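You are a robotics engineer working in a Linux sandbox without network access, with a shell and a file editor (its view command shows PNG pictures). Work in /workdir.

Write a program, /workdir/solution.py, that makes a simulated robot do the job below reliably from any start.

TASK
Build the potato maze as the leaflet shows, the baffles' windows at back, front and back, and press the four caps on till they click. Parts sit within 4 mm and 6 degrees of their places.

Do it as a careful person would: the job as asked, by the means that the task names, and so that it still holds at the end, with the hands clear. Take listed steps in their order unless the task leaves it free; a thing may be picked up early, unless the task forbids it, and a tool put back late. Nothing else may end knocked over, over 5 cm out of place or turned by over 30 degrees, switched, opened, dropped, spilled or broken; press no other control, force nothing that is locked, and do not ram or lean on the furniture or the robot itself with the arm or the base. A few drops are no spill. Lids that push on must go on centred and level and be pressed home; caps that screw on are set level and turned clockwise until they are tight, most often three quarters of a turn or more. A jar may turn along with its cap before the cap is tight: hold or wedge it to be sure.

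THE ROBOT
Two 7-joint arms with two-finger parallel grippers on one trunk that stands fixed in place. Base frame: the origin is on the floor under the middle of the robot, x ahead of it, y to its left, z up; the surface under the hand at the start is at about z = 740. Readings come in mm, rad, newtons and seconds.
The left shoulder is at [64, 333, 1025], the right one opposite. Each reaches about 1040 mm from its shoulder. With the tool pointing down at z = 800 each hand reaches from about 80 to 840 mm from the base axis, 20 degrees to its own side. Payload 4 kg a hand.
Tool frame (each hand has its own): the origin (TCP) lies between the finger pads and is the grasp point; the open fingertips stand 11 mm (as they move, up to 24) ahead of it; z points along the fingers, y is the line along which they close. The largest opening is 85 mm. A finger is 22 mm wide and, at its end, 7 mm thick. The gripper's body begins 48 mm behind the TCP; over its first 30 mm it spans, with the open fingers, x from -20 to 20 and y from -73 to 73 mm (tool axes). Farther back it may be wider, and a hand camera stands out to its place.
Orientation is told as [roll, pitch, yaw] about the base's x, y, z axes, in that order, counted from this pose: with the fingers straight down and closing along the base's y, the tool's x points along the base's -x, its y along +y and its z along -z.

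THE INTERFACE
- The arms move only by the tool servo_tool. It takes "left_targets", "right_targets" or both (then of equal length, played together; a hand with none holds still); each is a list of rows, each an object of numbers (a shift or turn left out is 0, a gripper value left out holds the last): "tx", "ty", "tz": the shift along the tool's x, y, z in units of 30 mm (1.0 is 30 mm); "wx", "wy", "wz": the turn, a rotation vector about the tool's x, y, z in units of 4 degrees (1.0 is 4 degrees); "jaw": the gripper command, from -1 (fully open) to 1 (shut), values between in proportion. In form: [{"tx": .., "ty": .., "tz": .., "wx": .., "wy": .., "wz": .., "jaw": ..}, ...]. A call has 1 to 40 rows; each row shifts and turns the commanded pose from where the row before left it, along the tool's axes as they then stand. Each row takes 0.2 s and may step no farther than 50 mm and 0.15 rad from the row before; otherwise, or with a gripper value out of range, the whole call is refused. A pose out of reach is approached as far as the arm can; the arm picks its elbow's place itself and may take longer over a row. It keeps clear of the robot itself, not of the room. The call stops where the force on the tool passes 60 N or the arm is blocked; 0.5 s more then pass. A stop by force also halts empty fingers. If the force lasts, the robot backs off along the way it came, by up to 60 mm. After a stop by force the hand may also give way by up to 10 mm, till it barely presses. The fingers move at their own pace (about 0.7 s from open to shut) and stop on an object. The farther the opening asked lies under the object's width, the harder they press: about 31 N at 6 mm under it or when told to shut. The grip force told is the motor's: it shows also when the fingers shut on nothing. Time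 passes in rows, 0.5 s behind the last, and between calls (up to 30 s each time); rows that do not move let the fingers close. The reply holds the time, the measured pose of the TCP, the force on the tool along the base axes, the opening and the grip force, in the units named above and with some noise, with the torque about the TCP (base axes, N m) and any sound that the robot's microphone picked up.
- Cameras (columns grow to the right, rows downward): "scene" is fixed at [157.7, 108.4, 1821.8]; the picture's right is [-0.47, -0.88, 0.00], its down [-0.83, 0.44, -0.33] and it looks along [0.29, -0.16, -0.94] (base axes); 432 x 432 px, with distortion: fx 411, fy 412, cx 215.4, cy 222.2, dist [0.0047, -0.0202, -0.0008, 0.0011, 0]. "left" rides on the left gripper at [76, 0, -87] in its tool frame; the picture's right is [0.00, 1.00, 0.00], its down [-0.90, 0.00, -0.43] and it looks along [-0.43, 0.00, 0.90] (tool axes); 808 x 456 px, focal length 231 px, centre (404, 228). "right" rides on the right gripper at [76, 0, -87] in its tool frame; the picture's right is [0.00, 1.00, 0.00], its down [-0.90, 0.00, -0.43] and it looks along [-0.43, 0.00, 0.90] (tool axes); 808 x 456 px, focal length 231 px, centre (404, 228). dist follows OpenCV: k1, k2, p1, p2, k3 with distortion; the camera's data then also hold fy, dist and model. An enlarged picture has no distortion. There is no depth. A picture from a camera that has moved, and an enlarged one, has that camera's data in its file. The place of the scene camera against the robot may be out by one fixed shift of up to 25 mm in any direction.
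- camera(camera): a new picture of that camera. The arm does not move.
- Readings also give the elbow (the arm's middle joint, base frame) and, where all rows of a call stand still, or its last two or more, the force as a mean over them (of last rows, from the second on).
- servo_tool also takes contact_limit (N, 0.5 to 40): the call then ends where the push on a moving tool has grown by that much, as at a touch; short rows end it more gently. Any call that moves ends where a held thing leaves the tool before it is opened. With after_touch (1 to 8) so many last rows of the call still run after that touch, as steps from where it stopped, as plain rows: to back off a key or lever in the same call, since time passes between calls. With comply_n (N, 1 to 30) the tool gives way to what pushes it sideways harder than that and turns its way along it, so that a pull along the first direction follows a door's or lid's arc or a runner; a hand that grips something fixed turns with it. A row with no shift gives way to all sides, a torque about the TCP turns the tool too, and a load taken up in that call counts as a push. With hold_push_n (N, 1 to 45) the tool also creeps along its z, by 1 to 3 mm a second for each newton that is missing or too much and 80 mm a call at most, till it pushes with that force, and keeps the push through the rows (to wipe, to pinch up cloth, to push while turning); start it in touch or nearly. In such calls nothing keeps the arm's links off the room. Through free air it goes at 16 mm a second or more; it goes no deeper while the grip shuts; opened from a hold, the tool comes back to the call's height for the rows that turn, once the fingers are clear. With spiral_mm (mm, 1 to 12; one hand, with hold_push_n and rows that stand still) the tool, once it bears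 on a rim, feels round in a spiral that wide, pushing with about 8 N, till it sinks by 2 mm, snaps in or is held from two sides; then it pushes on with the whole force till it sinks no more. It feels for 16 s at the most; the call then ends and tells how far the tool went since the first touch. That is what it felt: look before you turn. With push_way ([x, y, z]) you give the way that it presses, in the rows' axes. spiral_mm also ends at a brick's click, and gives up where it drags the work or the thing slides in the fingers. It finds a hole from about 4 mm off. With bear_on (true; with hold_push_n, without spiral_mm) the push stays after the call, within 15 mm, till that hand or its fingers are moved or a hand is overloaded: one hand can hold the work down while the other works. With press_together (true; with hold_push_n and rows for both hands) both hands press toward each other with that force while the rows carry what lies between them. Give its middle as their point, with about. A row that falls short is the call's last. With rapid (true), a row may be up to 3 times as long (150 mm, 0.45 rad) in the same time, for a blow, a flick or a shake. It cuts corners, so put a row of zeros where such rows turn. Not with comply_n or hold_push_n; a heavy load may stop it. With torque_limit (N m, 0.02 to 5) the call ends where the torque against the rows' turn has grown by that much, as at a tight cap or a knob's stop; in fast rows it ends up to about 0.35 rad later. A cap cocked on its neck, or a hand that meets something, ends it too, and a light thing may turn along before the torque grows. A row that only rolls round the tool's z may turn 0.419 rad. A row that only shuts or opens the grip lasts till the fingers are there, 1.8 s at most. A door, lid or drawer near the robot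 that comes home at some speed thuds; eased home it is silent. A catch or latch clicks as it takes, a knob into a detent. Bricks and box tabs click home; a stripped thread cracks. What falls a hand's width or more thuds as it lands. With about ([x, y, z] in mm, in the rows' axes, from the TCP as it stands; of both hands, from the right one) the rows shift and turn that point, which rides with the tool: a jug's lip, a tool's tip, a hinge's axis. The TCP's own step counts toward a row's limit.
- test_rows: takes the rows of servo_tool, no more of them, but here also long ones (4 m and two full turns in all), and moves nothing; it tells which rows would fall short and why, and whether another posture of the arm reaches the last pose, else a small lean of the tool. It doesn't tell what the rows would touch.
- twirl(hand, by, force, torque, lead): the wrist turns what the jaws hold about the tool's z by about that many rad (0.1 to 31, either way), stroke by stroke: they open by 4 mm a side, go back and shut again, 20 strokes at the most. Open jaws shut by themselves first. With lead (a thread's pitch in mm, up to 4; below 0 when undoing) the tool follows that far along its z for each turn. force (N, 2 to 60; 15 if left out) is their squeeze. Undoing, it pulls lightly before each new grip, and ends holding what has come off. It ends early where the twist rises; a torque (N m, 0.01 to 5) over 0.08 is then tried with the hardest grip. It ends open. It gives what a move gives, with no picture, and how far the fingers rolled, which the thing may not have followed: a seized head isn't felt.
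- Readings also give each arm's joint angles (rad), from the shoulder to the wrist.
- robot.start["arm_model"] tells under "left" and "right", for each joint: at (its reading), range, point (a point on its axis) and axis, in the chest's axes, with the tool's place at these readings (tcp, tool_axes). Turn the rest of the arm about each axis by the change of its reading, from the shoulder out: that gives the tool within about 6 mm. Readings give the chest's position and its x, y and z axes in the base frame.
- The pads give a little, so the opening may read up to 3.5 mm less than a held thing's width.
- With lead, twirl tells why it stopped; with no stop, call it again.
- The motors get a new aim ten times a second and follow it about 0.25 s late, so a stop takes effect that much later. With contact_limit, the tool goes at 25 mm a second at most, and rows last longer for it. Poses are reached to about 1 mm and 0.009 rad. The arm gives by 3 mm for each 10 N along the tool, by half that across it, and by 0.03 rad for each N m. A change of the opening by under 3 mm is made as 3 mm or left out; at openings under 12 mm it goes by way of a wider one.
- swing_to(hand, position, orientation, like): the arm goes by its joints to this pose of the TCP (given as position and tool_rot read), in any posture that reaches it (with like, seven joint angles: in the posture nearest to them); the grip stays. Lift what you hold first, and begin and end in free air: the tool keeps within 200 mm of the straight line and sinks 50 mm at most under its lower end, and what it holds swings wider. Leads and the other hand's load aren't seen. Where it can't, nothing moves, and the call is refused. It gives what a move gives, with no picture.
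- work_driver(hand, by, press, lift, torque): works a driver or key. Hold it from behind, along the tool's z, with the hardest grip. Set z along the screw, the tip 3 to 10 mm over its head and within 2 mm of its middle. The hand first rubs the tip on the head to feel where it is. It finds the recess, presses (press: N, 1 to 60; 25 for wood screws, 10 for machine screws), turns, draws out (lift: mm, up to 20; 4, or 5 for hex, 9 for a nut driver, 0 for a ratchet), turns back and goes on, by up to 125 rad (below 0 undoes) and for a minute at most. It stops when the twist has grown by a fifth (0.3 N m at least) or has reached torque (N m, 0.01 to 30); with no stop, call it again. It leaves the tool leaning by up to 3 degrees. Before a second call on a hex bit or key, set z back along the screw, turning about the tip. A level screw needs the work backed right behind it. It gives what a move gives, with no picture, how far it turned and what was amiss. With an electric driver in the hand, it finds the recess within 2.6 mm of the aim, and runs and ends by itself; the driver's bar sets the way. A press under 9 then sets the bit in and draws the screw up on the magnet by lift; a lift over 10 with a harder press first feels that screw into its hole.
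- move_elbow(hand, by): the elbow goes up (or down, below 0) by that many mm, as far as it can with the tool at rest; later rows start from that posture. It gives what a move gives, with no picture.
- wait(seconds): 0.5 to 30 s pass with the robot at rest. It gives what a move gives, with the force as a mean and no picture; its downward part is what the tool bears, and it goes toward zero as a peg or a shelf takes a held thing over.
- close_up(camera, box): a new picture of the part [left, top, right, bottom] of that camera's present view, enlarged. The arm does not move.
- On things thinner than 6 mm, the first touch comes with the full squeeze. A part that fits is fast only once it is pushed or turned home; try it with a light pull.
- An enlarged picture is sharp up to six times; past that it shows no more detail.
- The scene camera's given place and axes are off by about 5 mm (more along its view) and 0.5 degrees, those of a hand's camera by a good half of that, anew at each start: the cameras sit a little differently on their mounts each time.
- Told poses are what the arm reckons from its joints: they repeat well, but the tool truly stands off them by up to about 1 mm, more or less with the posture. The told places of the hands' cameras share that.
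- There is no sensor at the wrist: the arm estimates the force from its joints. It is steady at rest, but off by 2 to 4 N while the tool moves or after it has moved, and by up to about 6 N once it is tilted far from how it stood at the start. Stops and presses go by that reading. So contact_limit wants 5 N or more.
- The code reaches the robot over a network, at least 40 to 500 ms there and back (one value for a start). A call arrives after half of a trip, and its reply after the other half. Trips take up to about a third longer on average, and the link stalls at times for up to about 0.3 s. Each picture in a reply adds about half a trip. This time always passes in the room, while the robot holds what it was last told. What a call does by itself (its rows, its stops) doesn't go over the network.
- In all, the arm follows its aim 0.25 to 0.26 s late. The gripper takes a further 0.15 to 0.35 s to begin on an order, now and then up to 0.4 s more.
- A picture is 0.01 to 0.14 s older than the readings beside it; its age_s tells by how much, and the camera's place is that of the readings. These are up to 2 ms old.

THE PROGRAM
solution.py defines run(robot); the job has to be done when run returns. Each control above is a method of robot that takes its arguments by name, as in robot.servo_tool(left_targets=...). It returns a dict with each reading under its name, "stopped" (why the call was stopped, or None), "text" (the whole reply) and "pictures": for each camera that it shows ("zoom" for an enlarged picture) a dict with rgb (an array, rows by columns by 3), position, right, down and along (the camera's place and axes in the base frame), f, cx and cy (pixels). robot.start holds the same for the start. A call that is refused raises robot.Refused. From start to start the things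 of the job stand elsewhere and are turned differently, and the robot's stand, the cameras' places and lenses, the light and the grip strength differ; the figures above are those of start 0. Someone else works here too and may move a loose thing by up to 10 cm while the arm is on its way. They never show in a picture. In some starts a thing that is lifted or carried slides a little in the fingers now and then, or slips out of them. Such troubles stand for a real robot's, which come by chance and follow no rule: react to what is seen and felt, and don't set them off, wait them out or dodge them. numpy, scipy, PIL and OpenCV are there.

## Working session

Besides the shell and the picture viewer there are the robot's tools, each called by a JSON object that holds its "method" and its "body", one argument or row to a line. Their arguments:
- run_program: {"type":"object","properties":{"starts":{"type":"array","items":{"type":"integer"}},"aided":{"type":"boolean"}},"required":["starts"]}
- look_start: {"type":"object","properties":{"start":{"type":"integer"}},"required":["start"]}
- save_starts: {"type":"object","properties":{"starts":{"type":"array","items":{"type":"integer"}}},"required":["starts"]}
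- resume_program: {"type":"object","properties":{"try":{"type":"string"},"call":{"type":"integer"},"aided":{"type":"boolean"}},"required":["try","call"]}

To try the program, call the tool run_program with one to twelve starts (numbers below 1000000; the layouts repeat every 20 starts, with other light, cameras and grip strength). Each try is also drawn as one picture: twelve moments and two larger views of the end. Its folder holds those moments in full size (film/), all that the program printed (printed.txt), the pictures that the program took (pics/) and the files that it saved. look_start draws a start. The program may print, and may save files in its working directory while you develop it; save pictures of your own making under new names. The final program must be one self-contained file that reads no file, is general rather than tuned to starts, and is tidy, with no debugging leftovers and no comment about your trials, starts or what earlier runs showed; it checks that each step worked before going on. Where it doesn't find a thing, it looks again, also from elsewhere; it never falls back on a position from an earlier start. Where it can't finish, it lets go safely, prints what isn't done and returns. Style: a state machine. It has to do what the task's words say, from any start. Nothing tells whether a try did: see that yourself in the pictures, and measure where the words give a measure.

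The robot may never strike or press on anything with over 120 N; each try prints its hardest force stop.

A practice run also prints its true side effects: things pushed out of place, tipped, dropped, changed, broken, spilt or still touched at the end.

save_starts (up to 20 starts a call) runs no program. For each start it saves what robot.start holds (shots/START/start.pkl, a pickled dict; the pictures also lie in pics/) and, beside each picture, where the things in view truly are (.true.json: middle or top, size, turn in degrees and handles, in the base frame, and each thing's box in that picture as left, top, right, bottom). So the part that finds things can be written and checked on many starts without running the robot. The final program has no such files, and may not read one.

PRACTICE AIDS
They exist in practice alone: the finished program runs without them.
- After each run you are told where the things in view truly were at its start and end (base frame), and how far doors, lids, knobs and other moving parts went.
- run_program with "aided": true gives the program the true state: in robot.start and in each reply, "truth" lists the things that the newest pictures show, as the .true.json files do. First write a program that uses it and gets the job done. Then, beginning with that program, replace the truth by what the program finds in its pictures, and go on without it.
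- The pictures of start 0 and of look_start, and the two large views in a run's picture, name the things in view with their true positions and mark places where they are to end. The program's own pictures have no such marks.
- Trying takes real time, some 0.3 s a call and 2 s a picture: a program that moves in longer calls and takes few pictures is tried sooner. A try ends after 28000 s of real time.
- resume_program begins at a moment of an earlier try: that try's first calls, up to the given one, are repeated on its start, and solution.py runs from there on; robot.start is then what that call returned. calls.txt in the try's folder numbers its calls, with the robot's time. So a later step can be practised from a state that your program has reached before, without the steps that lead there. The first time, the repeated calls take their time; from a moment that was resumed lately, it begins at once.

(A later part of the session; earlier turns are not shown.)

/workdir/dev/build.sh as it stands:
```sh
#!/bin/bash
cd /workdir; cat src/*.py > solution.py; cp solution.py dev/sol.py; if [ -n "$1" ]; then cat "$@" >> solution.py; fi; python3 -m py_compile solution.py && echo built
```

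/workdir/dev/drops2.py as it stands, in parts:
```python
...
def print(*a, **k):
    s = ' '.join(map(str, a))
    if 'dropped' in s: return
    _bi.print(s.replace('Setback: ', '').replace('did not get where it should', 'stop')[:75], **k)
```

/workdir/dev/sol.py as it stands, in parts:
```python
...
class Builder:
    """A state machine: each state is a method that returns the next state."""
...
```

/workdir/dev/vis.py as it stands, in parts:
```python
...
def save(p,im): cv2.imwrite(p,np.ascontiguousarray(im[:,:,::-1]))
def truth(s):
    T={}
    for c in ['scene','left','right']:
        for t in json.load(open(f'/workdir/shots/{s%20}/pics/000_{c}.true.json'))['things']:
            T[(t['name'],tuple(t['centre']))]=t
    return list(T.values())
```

View /workdir/v/a.png

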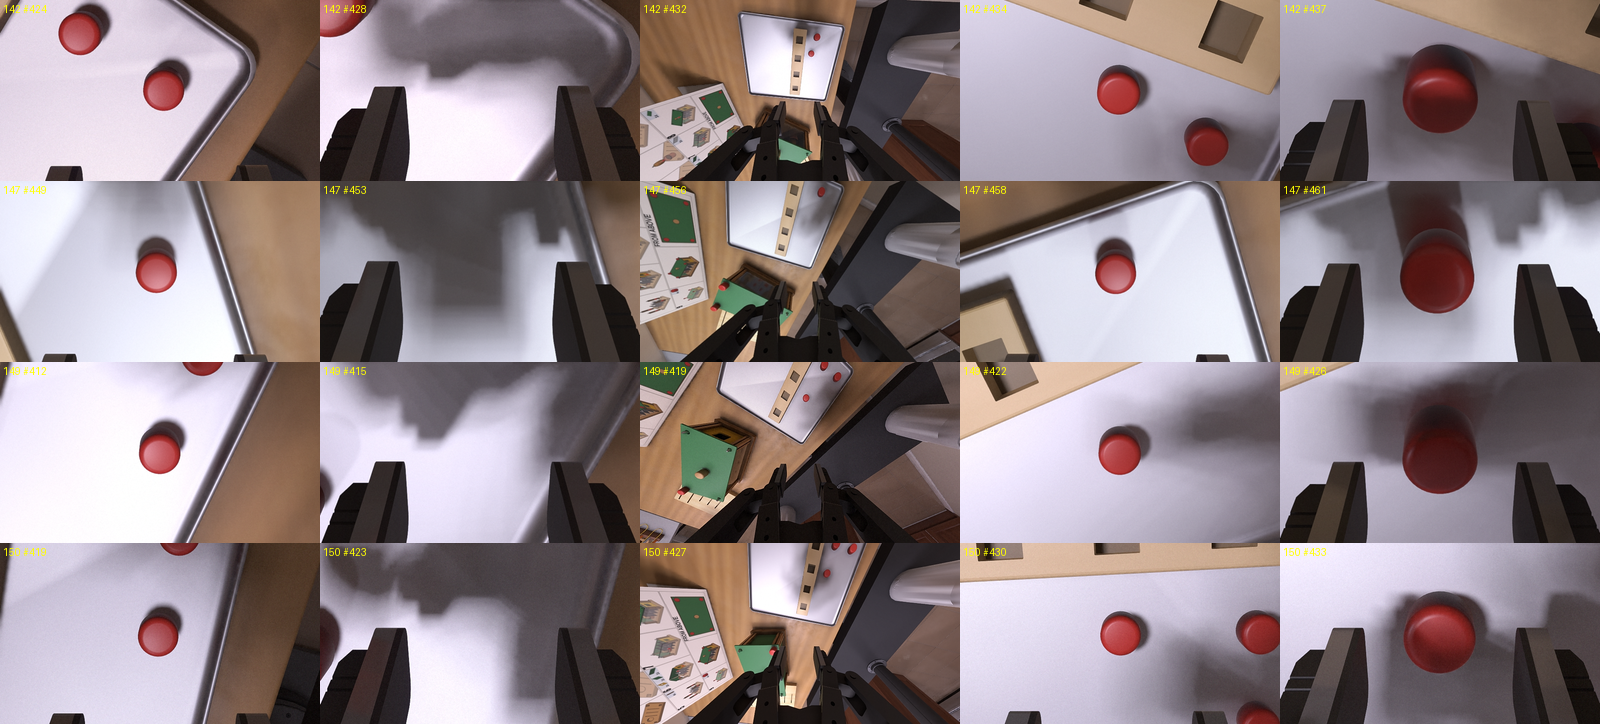

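```bash
cd /workdir && python3 - <<'E'
from PIL import Image, ImageDraw
import glob
fs=sorted(glob.glob('runs/037_start150/pics/*.png'))
fs=[f for f in fs if 45<int(f.split('/')[-1][:3])<95][:12]
M=Image.new('RGB',(4*404,3*228))
for k,f in enumerate(fs):
    im=Image.open(f).convert('RGB').resize((404,228),Image.LANCZOS)
    ImageDraw.Draw(im).text((3,3),f.split('/')[-1],fill=(255,255,0)); M.paste(im,(k%4*404,k//4*228))
M.save('v/a.png')
import json,numpy as np
for R in sorted(glob.glob('runs/0[123][0-9]_*')):
    if R[5:8] not in ('017','019','020','031'): continue
    try: T=[json.loads(l) for l in open(R+'/truth.jsonl')]
    except: continue
    v=[]
    for n,th in T:
        d={t['name']:t for t in th}
        if 'seed potato' in d and 'maze base' in d and 'clay pot' in d and abs(d['seed potato']['centre'][2]-812)<3 and n>110:
            b=d['maze base']; a=np.radians(b['yaw']); M=np.array([[np.cos(a),np.sin(a)],[-np.sin(a),np.cos(a)]])
            f=lambda t:M@(np.array(t['centre'][:2])-b['centre'][:2])-[-60.6,0]
            v.append([*f(d['seed potato']),*f(d['clay pot']),d['seed potato']['tilt']])
    if v: m=np.mean(v,0); print(R[5:8],R[14:],'potato %.1f tilt %.0f pot %.1f'%(np.hypot(*m[:2]),m[4],np.hypot(*m[2:4])),end=' | ')
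E
```

```text
017 41 potato 1.2 tilt 0 pot 1.2 | 017 44 potato 1.1 tilt 0 pot 0.4 | 017 45 potato 0.5 tilt 0 pot 0.6 | 017 47 potato 1.8 tilt 0 pot 1.0 | 017 49 potato 0.6 tilt 0 pot 0.6 | 017 50 potato 1.3 tilt 0 pot 0.8 | 017 51 potato 2.4 tilt 0 pot 0.7 | 017 53 potato 1.8 tilt 0 pot 0.6 | 017 54 potato 2.1 tilt 0 pot 0.5 | 017 56 potato 1.3 tilt 0 pot 0.9 | 017 57 potato 1.2 tilt 0 pot 0.6 | 017 58 potato 0.6 tilt 0 pot 1.0 | 019 23 potato 1.1 tilt 0 pot 1.1 | 019 47 potato 0.9 tilt 0 pot 1.0 | 019 50 potato 0.8 tilt 0 pot 0.8 | 019 60 potato 1.3 tilt 0 pot 1.4 | 019 62 potato 4.7 tilt 0 pot 0.6 | 019 63 potato 1.0 tilt 0 pot 1.0 | 019 68 potato 1.9 tilt 0 pot 0.9 | 019 69 potato 3.5 tilt 0 pot 0.6 | 019 71 potato 1.1 tilt 0 pot 0.5 | 019 72 potato 0.5 tilt 0 pot 0.5 | 019 75 potato 1.8 tilt 0 pot 0.8 | 020 61 potato 1.2 tilt 0 pot 1.1 | 020 62 potato 1.2 tilt 0 pot 0.6 | 020 64 potato 1.1 tilt 0 pot 0.7 | 020 65 potato 0.6 tilt 0 pot 1.1 | 020 66 potato 1.5 tilt 0 pot 0.5 | 020 73 potato 0.3 tilt 0 pot 0.8 | 020 74 potato 1.8 tilt 0 pot 0.5 | 020 76 potato 1.3 tilt 0 pot 0.4 | 020 77 potato 1.1 tilt 0 pot 0.5 | 020 79 potato 1.8 tilt 0 pot 0.5 | 031 120 potato 1.5 tilt 0 pot 1.5 | 031 121 potato 0.4 tilt 0 pot 0.6 | 031 122 potato 1.3 tilt 0 pot 0.6 | 031 123 potato 1.0 tilt 0 pot 0.3 | 031 124 potato 0.4 tilt 0 pot 1.0 | 031 125 potato 1.1 tilt 0 pot 0.7 | 031 126 potato 0.5 tilt 0 pot 1.1 | 031 127 potato 1.0 tilt 0 pot 1.0 | 031 128 potato 1.5 tilt 0 pot 0.9 | 031 129 potato 1.2 tilt 0 pot 0.6 | 031 130 potato 1.9 tilt 0 pot 1.3 | 031 131 potato 1.0 tilt 0 pot 0.4 | 
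```

View /workdir/v/a.png

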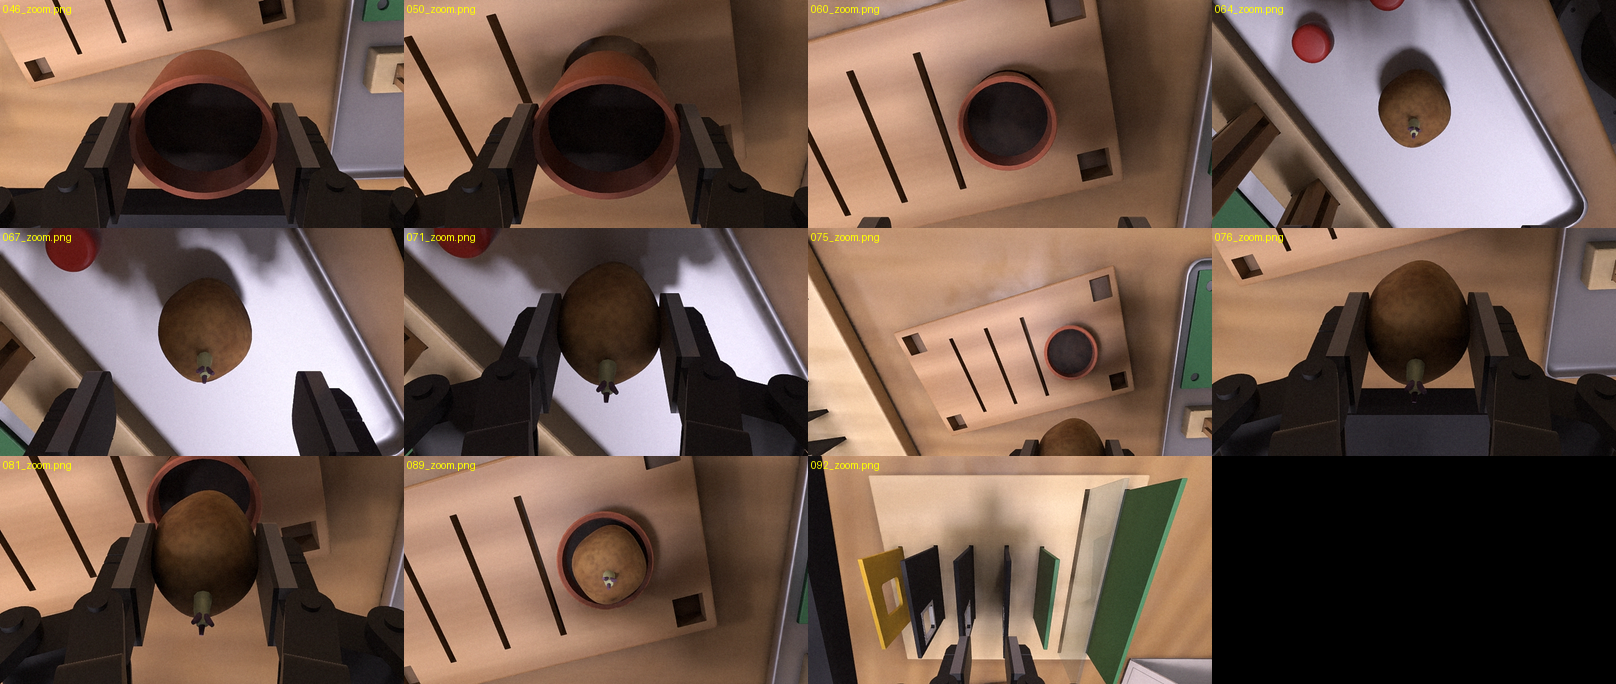

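```bash
cd /workdir && for R in runs/031_* runs/019_start69 runs/019_start62 runs/017_start51; do echo -n "${R:5:3}/${R:14}: "; grep -E 'fit potato' $R/log.txt | head -8 | sed -E 's/.*-> ([0-9.]+) .*TRUTH d\[([^]]*)\] dyaw [-0-9.]+ tilt ([0-9]+).*/[\2]t\3/; s/ +/ /g' | tr '\n' ' '; echo; done; grep -E 'fit potato' runs/031_start130/log.txt | head -8
```

```text
031/120: [ 0.4 -0.7 -0.5]t0 [ 0.4 -0.1 -0.5]t0 [-0. -0. -0.5]t0 [ 0.1 0. -0.6]t0 [ 0.8 0.2 -0.6]t0 [0.9 0.3 0.4]t0 [ 0.5 -0.5 -2.5]t0 [ 0.6 -0.7 -11.4]t0 
031/121: [ 1.6 -0.8 -0.5]t0 [ 0.6 -0.9 -0.5]t0 [ 0.4 -0.8 -0.5]t0 [ 0.4 -0.9 -0.5]t0 [ 0.6 0. -0.5]t0 [ 1.1 -0.9 -1.4]t0 [ 0.7 -1.1 -8. ]t0 [ -0. -1.4 -12.4]t0 
031/122: [ 0.1 -1.2 -0.5]t0 [-0.4 -0.4 -0.5]t0 [-0.9 0.1 -0.5]t0 [-0.8 0.2 -0.5]t0 [ 0.1 0.2 -0.6]t0 [-0. 0.1 -0.2]t0 [-0.1 0.3 -1.7]t0 [ 0.1 0.3 -13.1]t0 
031/123: [-2. -0.5 -0.5]t0 [-1.5 -0.5 -0.5]t0 [-0.8 -0.6 -0.5]t0 [-0.9 -0.5 -0.5]t0 [-0.8 -0.6 -0.5]t0 [-0.1 0. 0.4]t0 [-0.2 0. -5.7]t0 [ -0.3 0.1 -13.5]t0 
031/124: [-0.1 -0.8 -0.5]t0 [ 0.3 -1. -0.5]t0 [ 0.3 -1.1 -0.5]t0 [ 0.3 -1. -0.6]t0 [ 0.5 -1.4 -0.5]t0 [-0.8 -0.9 -0.9]t0 [-1. -0.8 -3.3]t0 [ -0.9 -0.6 -13.5]t0 
031/125: [ 0.4 0.1 -0.5]t0 [-0.7 0.3 -0.5]t0 [-1. 0.2 -0.5]t0 [-1.1 0.2 -0.6]t0 [-1.4 -0.5 -0.6]t0 [-0. -0.5 -0.3]t0 [-0.2 -0.5 -1.6]t0 [ 0. -0.5 -13.6]t0 
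031/126: [ 1.1 0.1 -0.5]t0 [ 0.8 0.2 -0.5]t0 [ 0.8 0.1 -0.5]t0 [ 0.8 0.2 -0.6]t0 [-0. 0.1 -0.6]t0 [ 0.3 -0. -0.2]t0 [ 0.1 -0.9 -3.4]t0 [ 0.1 -0.6 -12.5]t0 
031/127: [-0.5 -0.4 -0.5]t0 [-0.1 -0.1 -0.5]t0 [ 0.2 0. -0.5]t0 [ 0.2 0.1 -0.5]t0 [ 0.2 0.3 -0.5]t0 [-0.9 0.6 -1.4]t0 [-1.1 0.7 -3. ]t0 [ -0.9 0.5 -14.7]t0 
031/128: [ 1.5 -0.3 -0.5]t0 [ 0.8 -0.1 -0.5]t0 [ 0.7 -0.4 -0.5]t0 [ 0.7 -0.3 -0.5]t0 [-0.1 -0.7 -0.5]t0 [-0.9 -0.3 -1.4]t0 [-1. -0.4 -5.9]t0 [ -1.1 -0.2 -13.7]t0 
031/129: [-0.9 0.5 -0.5]t0 [ 0.2 0.4 -0.5]t0 [ 0.4 0.1 -0.5]t0 [ 0.5 0.2 -0.6]t0 [-0.4 0.1 -0.6]t0 [ 0.3 0.2 -0.7]t1 [ 0.2 0.3 -2.4]t1 [ 0.2 0.3 -11.7]t1 
031/130: [-0.5 -0.1 -0.5]t0 [-0.2 -0.1 -0.5]t0 [ 0. -0.1 -0.5]t0 [ 0.1 -0.1 -0.5]t0 [-0.5 -0.2 -0.5]t0 [-0.3 -0.2 -1. ]t0 [-0.4 -0.1 -2.4]t0 [ -0.3 -0.1 -13.4]t0 
031/131: [-1.9 0.5 -0.5]t0 [-1.9 0.4 -0.5]t0 [-1.6 0.6 -0.5]t0 [-1.7 0.5 -0.6]t0 [-0.3 1.4 -0.6]t0 [-1.3 0.5 -1. ]t1 [-1.5 0.5 -2.7]t1 [ -1.4 0.5 -13.4]t1 
019/69: [ 0.1 0.3 -0.5]t0 [ 0.2 0.4 -0.5]t0 [ 0.2 0.6 -0.5]t0 [ 0.3 -0.1 -0.5]t0 [ 0.3 -0.2 -0.5]t0 [ 0.1 0.6 -0.5]t0 [-0.5 0.9 0.7]t0 [-0.4 1.2 -3.8]t0 
019/62: [-1.3 0.4 -0.5]t0 [-0.9 0.1 -0.5]t0 [-0.8 0. -0.5]t0 [-1. -0.7 -0.5]t0 [-0.8 -0.1 -0.5]t0 [ 0.1 -0.2 -0.5]t0 [-1. 0.5 1. ]t0 [-1. 0.3 -5.7]t0 
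017/51: [-0.3 -0.5 -0.5]t0 [-0.1 -0.6 -0.5]t0 [-0.8 0.2 -0.5]t0 [-0.8 0.3 -0.5]t0 [-0.8 0.4 -0.5]t0 [-0.8 0.3 -0.5]t0 [-0.2 1.3 -0.5]t0 [-1.3 -1. -0.7]t0 
    fit potato [21] s5.0 -> 1.00 d[ 3.1   0.03 -0.01][0. 0. 0.] TRUTH d[-0.5 -0.1 -0.5] dyaw 0.0 tilt 0 
    fit potato [45] s1.5 -> 0.99 d[ 0.35  0.03 -0.01][0. 0. 0.] TRUTH d[-0.2 -0.1 -0.5] dyaw 0.0 tilt 0 
    fit potato [48] s1.5 -> 0.99 d[ 0.22 -0.07 -0.01][0. 0. 0.] TRUTH d[ 0.  -0.1 -0.5] dyaw 0.0 tilt 0 
    fit potato [45, 48] s1.5 -> 0.99 d[ 0.    0.03 -0.02][0. 0. 0.] TRUTH d[ 0.1 -0.1 -0.5] dyaw 0.0 tilt 0 
    fit potato [51] s1.5 -> 0.98 d[-0.25  0.13 -0.01][0.   0.01 0.  ] TRUTH d[-0.5 -0.2 -0.5] dyaw 0.0 tilt 0 
    fit potato [55] s0.5 -> 0.99 d[ 0.   -0.01 -0.64][-0.  0. -0.] TRUTH d[-0.3 -0.2 -1. ] dyaw 0.0 tilt 0 
    fit potato [55] s0.5 -> 0.99 d[-0.18  0.02  4.92][0.   0.02 0.  ] TRUTH d[-0.4 -0.1 -2.4] dyaw 0.0 tilt 0 
    fit potato [55] s0.5 -> 0.53 d[-0.03  0.07  0.94][0. 0. 0.] TRUTH d[ -0.3  -0.1 -13.4] dyaw 0.0 tilt 0 
```

```bash
cd /workdir && awk '/== align potato/{f=1} /== choose baffle 1|== approach baffle 1/{f=0} f' runs/019_start69/log.txt | cut -c1-175 | sed -E 's/ q\[[^]]*\]//; s/ +/ /g' | head -50; sed -n '55,85p' runs/037_start150/calls.txt | tr '\n' ';'
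```

```text
== align potato #52 t112 real132
 #53 t116 l 12r p[437.1 206.9 941. ] F[1.2 0.5 0.7] w37.6 ey328 
 fit base [54] s1.5 -> 0.95 d[ 0.15 -0.13 -0. ][0. 0. 0.02] TRUTH d[-0.4 1. -0. ] dyaw -0.1 tilt 0 
 fit potato [55] s0.5 -> 0.65 d[ 0.03 -0.06 0.98][-0. -0. 0.] TRUTH d[-0.5 0.9 0.7] dyaw 0.0 tilt 0 
 fit potato [55] s0.5 -> 0.66 d[-0.12 0.17 3.53][0.01 0.01 0. ] TRUTH d[-0.4 1.2 -3.8] dyaw 0.0 tilt 0 
 fit potato [55] s0.5 -> 0.52 d[-0.01 0.17 1.9 ][0.01 0. 0. ] TRUTH d[ -0.3 1.1 -12.4] dyaw 0.0 tilt 0 
 fit potato [55] s0.5 -> 0.36 d[-0.08 -0.09 2.71][-0.01 0.01 -0. ] TRUTH d[ -0.5 1. -18.6] dyaw 0.0 tilt 0 
 fit potato [55] s0.5 -> 0.23 d[-0.01 -0.02 -0.2 ][-0. 0.01 -0. ] TRUTH d[ -0.5 1. -28.5] dyaw 0.0 tilt 0 
 fit potato [55] s4.0 -> 0.83 d[2.04 0.02 2.96][ 0. -1.2 -0. ] TRUTH d[ 0.9 -0.4 2.7] dyaw 0.0 tilt 0 
== insert potato #55 t116 real137
 #56 t117 l 1r p[437. 241.7 938. ] F[-0.7 -0.3 -1.7] w37.6 ey338 
 #57 t122 l 5r {'contact_limit': 9} p[436.7 242.2 843. ] F[ 0.7 0.9 -0.8] w37.6 ey333 
 fit potato [58] s0.6 -> 0.77 d[0.07 0.14 0.07][0. 0. 0.] TRUTH d[ 0.6 -1. 2.7] dyaw 0.0 tilt 1 
 fit potato [58] s0.6 -> 0.67 d[-0.25 -0.05 5.95][0. 0.02 0. ] TRUTH d[ 0.3 -0.9 1.6] dyaw 0.0 tilt 1 
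 fit potato [58] s0.6 -> 0.66 d[-0.13 0.02 2.42][0. 0.02 0. ] TRUTH d[ 0.4 -0.9 -8.9] dyaw 0.0 tilt 1 
 fit potato [58] s0.6 -> 0.49 d[-0.03 -0.1 2.29][-0.01 -0. 0. ] TRUTH d[ 0.4 -1.1 -16.1] dyaw 0.0 tilt 1 
 fit potato [58] s0.6 -> 0.41 d[-0.07 -0.05 1.99][-0.01 0.01 -0. ] TRUTH d[ 0.4 -1. -23.3] dyaw 0.0 tilt 1 
 fit base [58] s0.5 -> 0.84 d[-0.15 0.02 0.01][ 0. 0. -0.01] TRUTH d[-0.4 1.1 0. ] dyaw -0.1 tilt 0 
 #59 t123 l 1r {'contact_limit': 8} p[437.3 242.6 833.4] F[-0.7 0.7 -0.8] w37.6 ey331 
 #60 t126 l 10r {'contact_limit': 7} p[436.1 242.6 822.9] F[0.8 0.7 2.1] w37.6 ey329 stopped in row 8 (left hand): the force on t
 #61 t127 l 3r {'contact_limit': 10} p[436.6 242.6 822.7] F[0.4 0.4 2.6] w37.6 ey330 stopped in row 3 (left hand): the force on t
== let_go potato #61 t127 real148
 #62 t128 l 1r p[436.6 242.6 822.7] F[0.6 0.2 2.1] w37.6 ey330 
 #63 t129 l 1r p[436.6 242.6 822.8] F[0.5 0.3 1.9] w50.0 ey330 
 #64 t132 l 10r p[436.2 242.9 918.4] F[ 1.8 0.2 -1.2] w50.0 ey340 
== inspect potato #64 t132 real152
 #65 t133 l 1r p[411.9 268.6 918. ] F[ 1.4 -0.4 -1.7] w50.0 ey348 
 fit base [66] s0.8 -> 0.87 d[-0.09 0. 0.04][ 0. 0. -0.05] TRUTH d[-0.4 1.2 0.1] dyaw -0.2 tilt 0 
 fit potato [66] s1.5 -> 0.62 d[0.78 1.09 0.02][ 0. 0. -0.] TRUTH d[ 1.6 -0.5 -0.4] dyaw 0.0 tilt 0 
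55 125.3 s servo_tool;56 129.8 s servo_tool;57 130.0 s close_up;58 130.4 s close_up;59 131.5 s servo_tool;60 132.6 s servo_tool;61 137.1 s servo_tool;62 137.3 s close_up;63 138.6 s servo_tool;64 141.3 s servo_tool;65 142.2 s servo_tool;66 143.9 s servo_tool;67 146.7 s servo_tool;68 147.7 s servo_tool;69 147.9 s close_up;70 152.1 s servo_tool;71 152.3 s close_up;72 153.7 s servo_tool;73 155.8 s servo_tool;74 156.0 s close_up;75 158.7 s servo_tool;76 159.9 s servo_tool;77 160.2 s close_up;78 163.4 s servo_tool;79 166.9 s servo_tool;80 167.1 s close_up;81 167.5 s close_up;82 168.6 s servo_tool;83 169.7 s servo_tool;84 175.4 s servo_tool;85 175.6 s close_up;
```

```bash
cd /workdir && cat > dev/e8.py <<'E'

def _exp(B):
    del B.steps[2:]
    _run0(B)
_run0 = Builder.run; Builder.run = _exp
E
dev/build.sh dev/log.py dev/e8.py
```

```text
built
```

{"method": "run_program", "body": {
  "starts": [150,69,62,51],
  "aided": true
}}

```text
start 150: the program ran to its end; ended at 149 s after 68 calls; force stops 0; side effects: none; picture: runs/038_start150/film.png
truly, at the start (base frame, mm): maze base middle [444.0, 53.0, 752.0], turned 106.0 degrees; window wall middle [295.0, 332.0, 791.0], turned -81.0 degrees; black baffle middle [334.0, 338.0, 798.0], turned -81.0 degrees; black baffle middle [374.0, 344.0, 798.0], turned -81.0 degrees; black baffle middle [413.0, 350.0, 798.0], turned -81.0 degrees; short wall middle [453.0, 357.0, 791.0], turned -81.0 degrees; clear pane middle [493.0, 363.0, 791.0], turned -81.0 degrees; long wall middle [532.0, 369.0, 791.0], turned -81.0 degrees; corner post middle [367.0, -187.0, 811.0], turned -87.0 degrees; corner post middle [370.0, -241.0, 811.0], turned -87.0 degrees; corner post middle [373.0, -295.0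, 811.0], turned -87.0 degrees; corner post middle [376.0, -349.0, 811.0], turned -87.0 degrees; clay pot middle [287.0, -188.0, 762.0], turned -87.0 degrees; seed potato middle [291.0, -261.0, 772.0], turned -87.0 degrees; maze lid middle [481.0, -262.0, 757.0], turned -87.0 degrees; post cap middle [321.0, -316.0, 752.0], turned 93.0 degrees
truly, at the end (base frame, mm): maze base middle [444.0, 53.0, 752.0], turned 106.0 degrees; window wall middle [295.0, 332.0, 791.0], turned -81.0 degrees; black baffle middle [334.0, 338.0, 798.0], turned -81.0 degrees; black baffle middle [374.0, 344.0, 798.0], turned -81.0 degrees; black baffle middle [413.0, 350.0, 798.0], turned -81.0 degrees; short wall middle [453.0, 357.0, 791.0], turned -81.0 degrees; clear pane middle [493.0, 363.0, 791.0], turned -81.0 degrees; long wall middle [532.0, 369.0, 791.0], turned -81.0 degrees; corner post middle [367.0, -187.0, 811.0], turned -87.0 degrees; corner post middle [370.0, -241.0, 811.0], turned -87.0 degrees; corner post middle [373.0, -295.0, 811.0], turned -87.0 degrees; corner post middle [376.0, -349.0, 811.0], turned -87.0 degrees; clay pot middle [461.0, -6.0, 776.0], turned 49.0 degrees; seed potato middle [461.0, -6.0, 812.0], turned 33.0 degrees; maze lid middle [481.0, -262.0, 757.0], turned -87.0 degrees; post cap middle [321.0, -316.0, 752.0], turned 93.0 degrees
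The potato maze is built.
calls 68 clock 149 real 139

start 69: the program ran to its end; ended at 141 s after 66 calls; force stops 0; side effects: none; picture: runs/038_start69/film.png
truly, at the start (base frame, mm): maze base middle [452.0, 181.0, 752.0], turned -77.0 degrees; window wall middle [299.0, 497.0, 791.0], turned -93.0 degrees; black baffle middle [338.0, 495.0, 798.0], turned -93.0 degrees; black baffle middle [378.0, 492.0, 798.0], turned -93.0 degrees; black baffle middle [418.0, 490.0, 798.0], turned -93.0 degrees; short wall middle [458.0, 487.0, 791.0], turned -93.0 degrees; clear pane middle [498.0, 485.0, 791.0], turned -93.0 degrees; long wall middle [538.0, 483.0, 791.0], turned -93.0 degrees; corner post middle [399.0, -72.0, 811.0], turned -82.0 degrees; corner post middle [406.0, -126.0, 811.0], turned -82.0 degrees; corner post middle [413.0, -179.0, 811.0], turned -82.0 degrees; corner post middle [420.0, -233.0, 811.0], turned -82.0 degrees; clay pot middle [319.0, -79.0, 762.0], turned -82.0 degrees; seed potato middle [329.0, -151.0, 772.0], turned -82.0 degrees; maze lid middle [519.0, -138.0, 757.0], turned -82.0 degrees; post cap middle [363.0, -204.0, 752.0], turned 98.0 degrees
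truly, at the end (base frame, mm): maze base middle [452.0, 181.0, 752.0], turned -77.0 degrees; window wall middle [299.0, 497.0, 791.0], turned -93.0 degrees; black baffle middle [338.0, 495.0, 798.0], turned -93.0 degrees; black baffle middle [378.0, 492.0, 798.0], turned -93.0 degrees; black baffle middle [418.0, 490.0, 798.0], turned -93.0 degrees; short wall middle [458.0, 487.0, 791.0], turned -93.0 degrees; clear pane middle [498.0, 485.0, 791.0], turned -93.0 degrees; long wall middle [538.0, 483.0, 791.0], turned -93.0 degrees; corner post middle [399.0, -72.0, 811.0], turned -82.0 degrees; corner post middle [406.0, -126.0, 811.0], turned -82.0 degrees; corner post middle [413.0, -179.0, 811.0], turned -82.0 degrees; corner post middle [420.0, -233.0, 811.0], turned -82.0 degrees; clay pot middle [438.0, 240.0, 776.0], turned -9.0 degrees; seed potato middle [439.0, 240.0, 812.0], turned -25.0 degrees; maze lid middle [519.0, -138.0, 757.0], turned -82.0 degrees; post cap middle [363.0, -204.0, 752.0], turned 98.0 degrees
The potato maze is built.
calls 66 clock 140 real 138

start 62: the program ran to its end; ended at 135 s after 65 calls; force stops 0; side effects: none; picture: runs/038_start62/film.png
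truly, at the start (base frame, mm): maze base middle [486.0, 36.0, 752.0], turned -32.0 degrees; window wall middle [353.0, 292.0, 791.0], turned -72.0 degrees; black baffle middle [390.0, 305.0, 798.0], turned -72.0 degrees; black baffle middle [428.0, 317.0, 798.0], turned -72.0 degrees; black baffle middle [466.0, 330.0, 798.0], turned -72.0 degrees; short wall middle [504.0, 342.0, 791.0], turned -72.0 degrees; clear pane middle [542.0, 355.0, 791.0], turned -72.0 degrees; long wall middle [580.0, 368.0, 791.0], turned -72.0 degrees; corner post middle [424.0, -193.0, 811.0], turned -94.0 degrees; corner post middle [420.0, -246.0, 811.0], turned -94.0 degrees; corner post middle [416.0, -300.0, 811.0], turned -94.0 degrees; corner post middle [411.0, -354.0, 811.0], turned -94.0 degrees; clay pot middle [345.0, -182.0, 762.0], turned -94.0 degrees; seed potato middle [339.0, -255.0, 772.0], turned -94.0 degrees; maze lid middle [527.0, -282.0, 757.0], turned -94.0 degrees; post cap middle [361.0, -314.0, 752.0], turned 86.0 degrees
truly, at the end (base frame, mm): maze base middle [486.0, 36.0, 752.0], turned -32.0 degrees; window wall middle [353.0, 292.0, 791.0], turned -72.0 degrees; black baffle middle [390.0, 305.0, 798.0], turned -72.0 degrees; black baffle middle [428.0, 317.0, 798.0], turned -72.0 degrees; black baffle middle [466.0, 330.0, 798.0], turned -72.0 degrees; short wall middle [504.0, 342.0, 791.0], turned -72.0 degrees; clear pane middle [542.0, 355.0, 791.0], turned -72.0 degrees; long wall middle [580.0, 368.0, 791.0], turned -72.0 degrees; corner post middle [424.0, -193.0, 811.0], turned -94.0 degrees; corner post middle [420.0, -246.0, 811.0], turned -94.0 degrees; corner post middle [416.0, -300.0, 811.0], turned -94.0 degrees; corner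 post middle [411.0, -354.0, 811.0], turned -94.0 degrees; clay pot middle [434.0, 67.0, 776.0], turned 10.0 degrees; seed potato middle [435.0, 67.0, 812.0], turned -6.0 degrees; maze lid middle [527.0, -282.0, 757.0], turned -94.0 degrees; post cap middle [361.0, -314.0, 752.0], turned 86.0 degrees
The potato maze is built.
calls 65 clock 135 real 132

start 51: the program ran to its end; ended at 149 s after 68 calls; force stops 0; side effects: none; picture: runs/038_start51/film.png
truly, at the start (base frame, mm): maze base middle [498.0, -23.0, 752.0], turned -66.0 degrees; window wall middle [459.0, 411.0, 791.0], turned -115.0 degrees; black baffle middle [495.0, 395.0, 798.0], turned -115.0 degrees; black baffle middle [532.0, 378.0, 798.0], turned -115.0 degrees; black baffle middle [568.0, 361.0, 798.0], turned -115.0 degrees; short wall middle [604.0, 345.0, 791.0], turned -115.0 degrees; clear pane middle [641.0, 328.0, 791.0], turned -115.0 degrees; long wall middle [677.0, 311.0, 791.0], turned -115.0 degrees; corner post middle [525.0, -315.0, 811.0], turned -91.0 degrees; corner post middle [524.0, -369.0, 811.0], turned -91.0 degrees; corner post middle [523.0, -423.0, 811.0], turned -91.0 degrees; corner post middle [521.0, -477.0, 811.0], turned -91.0 degrees; clay pot middle [446.0, -309.0, 762.0], turned -91.0 degrees; seed potato middle [444.0, -382.0, 772.0], turned -91.0 degrees; maze lid middle [633.0, -399.0, 757.0], turned -91.0 degrees; post cap middle [469.0, -439.0, 752.0], turned 89.0 degrees
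truly, at the end (base frame, mm): maze base middle [498.0, -23.0, 752.0], turned -66.0 degrees; window wall middle [459.0, 411.0, 791.0], turned -115.0 degrees; black baffle middle [495.0, 395.0, 798.0], turned -115.0 degrees; black baffle middle [532.0, 378.0, 798.0], turned -115.0 degrees; black baffle middle [568.0, 361.0, 798.0], turned -115.0 degrees; short wall middle [604.0, 345.0, 791.0], turned -115.0 degrees; clear pane middle [641.0, 328.0, 791.0], turned -115.0 degrees; long wall middle [677.0, 311.0, 791.0], turned -115.0 degrees; corner post middle [525.0, -315.0, 811.0], turned -91.0 degrees; corner post middle [524.0, -369.0, 811.0], turned -91.0 degrees; corner post middle [523.0, -423.0, 811.0], turned -91.0 degrees; corner post middle [521.0, -477.0, 811.0], turned -91.0 degrees; clay pot middle [473.0, 33.0, 776.0], turned -141.0 degrees; seed potato middle [473.0, 32.0, 812.0], turned -21.0 degrees; maze lid middle [633.0, -399.0, 757.0], turned -91.0 degrees; post cap middle [469.0, -439.0, 752.0], turned 89.0 degrees
The potato maze is built.
calls 68 clock 148 real 137
```

```bash
cd /workdir && for s in 150 69; do awk '/== align potato/{f=1} f' runs/038_start$s/log.txt | cut -c1-175 | sed -E 's/ q\[[^]]*\]//; s/ +/ /g' | grep -vE 'd\[[^]]* -[0-9][0-9]\.' | head -28; done; dev/build.sh
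```

```text
== align potato #55 t123 real119
 #56 t128 l 19r p[426.3 -5.9 941.1] F[-0.3 0.4 -0.2] w38.4 ey169 
 fit base [57] s1.5 -> 0.92 d[0.24 0.04 0.15][0. 0. 0.06] TRUTH d[ 0.7 -0.1 0.2] dyaw -0.3 tilt 0 
 fit potato [58] s0.5 -> 0.99 d[-0.04 -0.02 -0.3 ][-0. 0.01 -0. ] TRUTH d[ 0.2 0.2 -1.1] dyaw 0.0 tilt 0 
 fit potato [58] s0.5 -> 1.00 d[-0.21 -0. 5.29][0. 0.02 0. ] TRUTH d[ 0. 0.2 -2.5] dyaw 0.0 tilt 0 
== insert potato #58 t128 real125
 #59 t130 l 1r p[461.6 -5.2 941.1] F[-0.5 0.7 0.2] w38.4 ey163 
 #60 t134 l 5r {'contact_limit': 9} p[461.4 -5.5 846.6] F[-0.1 0.5 1.7] w38.4 ey138 
 fit potato [61] s0.5 -> 0.99 d[ 0.02 -0.07 -0.93][0. 0. 0.] TRUTH d[ 0.3 0.5 -1.5] dyaw 0.0 tilt 0 
 fit potato [61] s0.5 -> 0.99 d[-0.16 -0.1 4.64][-0. 0.01 -0. ] TRUTH d[ 0.1 0.5 -2.9] dyaw 0.0 tilt 0 
 fit base [61] s0.5 -> 0.95 d[-0.4 0.28 0.04][ 0. 0. -0.01] TRUTH d[ 0.5 -0.5 0.2] dyaw -0.3 tilt 0 
 #62 t136 l 1r {'contact_limit': 8} p[460.9 -5.8 838.2] F[0. 0.3 0.2] w38.4 ey135 
 #63 t139 l 10r {'contact_limit': 7} p[461.1 -6.1 823.6] F[-1. 0.9 1.9] w38.4 ey131 stopped in row 10 (left hand): the force 
== let_go potato #63 t139 real133
 #64 t140 l 1r p[461.2 -6.1 823.6] F[-0.6 0.6 1.5] w50.0 ey131 
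 #65 t143 l 10r p[461.3 -6.4 918.2] F[0.7 1. 0.3] w50.0 ey158 
== inspect potato #65 t143 real136
 #66 t144 l 1r p[426. -6.4 917.8] F[ 0.6 -0.5 1.2] w50.0 ey165 
 fit base [67] s0.8 -> 0.92 d[ 0.29 -0.22 -0.04][ 0. 0. -0.04] TRUTH d[ 0.7 -0.2 0.2] dyaw -0.4 tilt 0 
 fit potato [67] s1.5 -> 1.00 d[-0.37 -0.22 -0. ][0. 0. 0.] TRUTH d[ 0.4 0.2 -0.4] dyaw 0.0 tilt 0 
== clear_away #67 t144 real137
 #68 t149 l 17r p[332.3 562.3 964.9] F[ 0.4 -0.3 0.3] w50.0 ey358 
== align potato #52 t118 real119
 #53 t121 l 12r p[436.8 207. 940.9] F[-0.3 -1. -1.2] w37.6 ey330 
 fit base [54] s1.5 -> 0.96 d[ 0.19 0.12 -0.02][0. 0. 0.] TRUTH d[-0.2 1. -0. ] dyaw -0.1 tilt 0 
 fit potato [55] s0.5 -> 0.99 d[ 0.02 0.11 -1.32][0. 0. 0.] TRUTH d[-0.3 1.1 -0.7] dyaw 0.0 tilt 0 
 fit potato [55] s0.5 -> 0.98 d[-0.16 0.07 4.16][0. 0.02 0. ] TRUTH d[-0.4 1.2 -2.2] dyaw 0.0 tilt 0 
== insert potato #55 t121 real124
 #56 t122 l 1r p[437.5 206.8 942.4] F[ 0.3 0.3 -2.1] w37.6 ey330 
 #57 t123 l 1r p[438.3 241. 941.9] F[-1. 0.6 -2. ] w37.6 ey341 
 #58 t128 l 5r {'contact_limit': 9} p[438.3 240.7 846.7] F[ 1.7 -0.3 0.5] w37.6 ey333 
 fit potato [59] s0.5 -> 0.99 d[-0.07 -0.03 1.23][-0. 0.01 -0. ] TRUTH d[ 0.1 0.9 -0.6] dyaw 0.0 tilt 0 
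 fit base [59] s0.5 -> 0.84 d[-0.35 -0.05 0.02][0. 0. 0.06] TRUTH d[-0.4 1.3 -0. ] dyaw -0.0 tilt 0 
 #60 t129 l 1r {'contact_limit': 8} p[437.6 241.5 836.7] F[ 1.1 -0.2 0. ] w37.6 ey331 
 #61 t132 l 10r {'contact_limit': 7} p[438.6 240.8 822.7] F[0.2 1.4 0.6] w37.6 ey329 stopped in row 10 (left hand): the force on 
== let_go potato #61 t132 real133
 #62 t134 l 1r p[438.6 240.8 822.7] F[ 0.7 1.3 -0.1] w50.0 ey329 
 #63 t136 l 10r p[438.5 240.7 917.9] F[ 1.8 1. -1.3] w50.0 ey339 
== inspect potato #63 t136 real135
 #64 t137 l 1r p[414.3 266.1 917.4] F[2.1 1.4 1. ] w50.0 ey347 
 fit base [65] s0.8 -> 0.87 d[ 0.21 0.06 -0. ][ 0. 0. -0.09] TRUTH d[-0.3 1.1 -0. ] dyaw -0.1 tilt 0 
 fit potato [65] s1.5 -> 1.00 d[-0.15 -0.31 -0. ][ 0. 0. -0.] TRUTH d[-0.6 0.9 -0.5] dyaw 0.0 tilt 0 
== clear_away #65 t137 real136
 #66 t140 l 10r p[332.1 561.9 965.5] F[0. 0.3 0.4] w50.0 ey387 
built
```

```bash
cd /workdir && python3 - <<'E'
from PIL import Image, ImageDraw
import glob
a=sorted(glob.glob('runs/038_start150/pics/*.png'))[-1]
fs=sorted(glob.glob('runs/037_start150/pics/*.png'))
fs=[a]+[f for f in fs if 88<int(f.split('/')[-1][:3])<160][:19]
M=Image.new('RGB',(5*320,4*181))
for k,f in enumerate(fs):
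    im=Image.open(f).convert('RGB').resize((320,181),Image.LANCZOS)
    ImageDraw.Draw(im).text((3,3),f[5:8]+' '+f.split('/')[-1],fill=(255,255,0)); M.paste(im,(k%5*320,k//5*181))
M.save('v/a.png')
E
```

```text
(no output)
```

View /workdir/v/a.png

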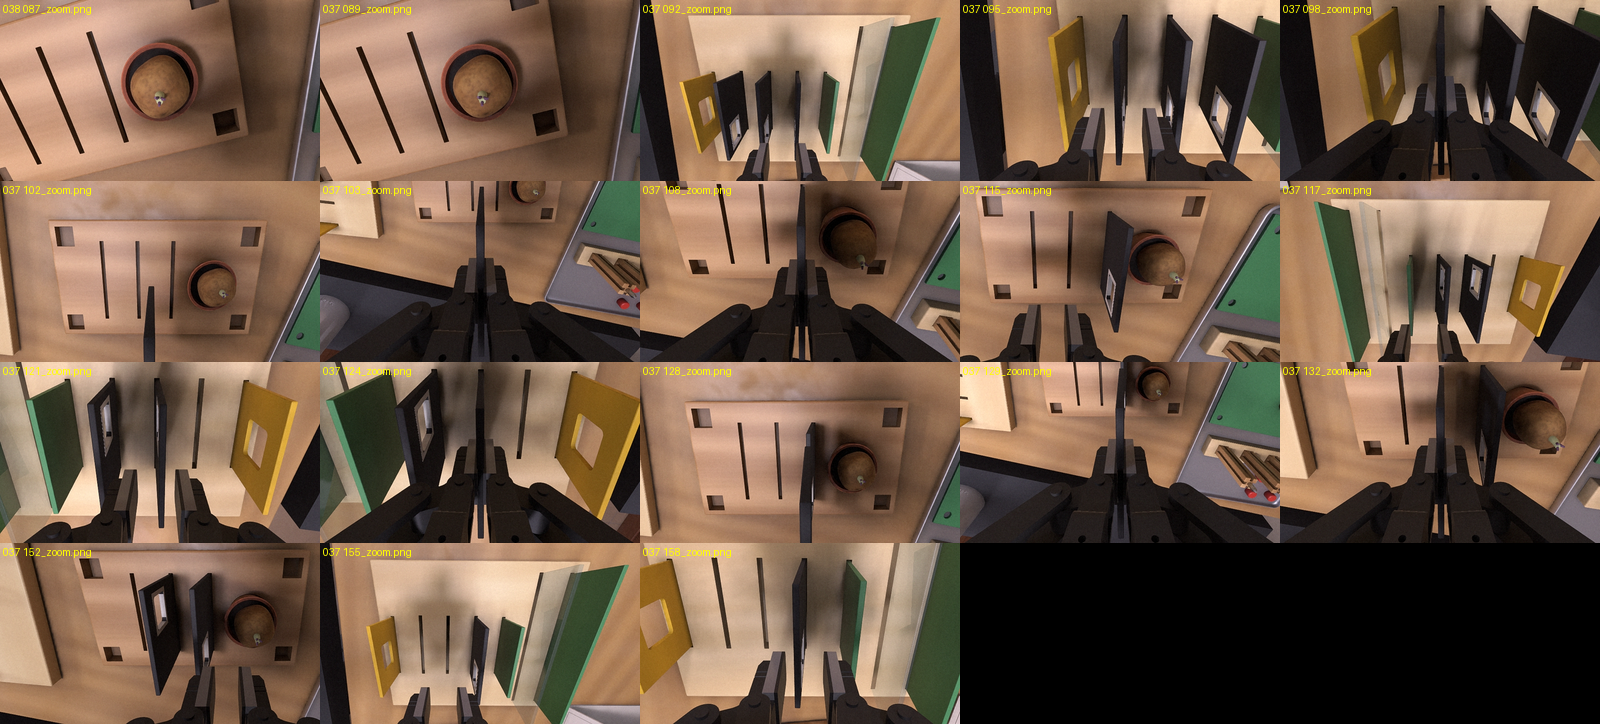

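```bash
cd /workdir && cmp solution.py runs/037_start140/solution.py && echo same
```

```text
same
```

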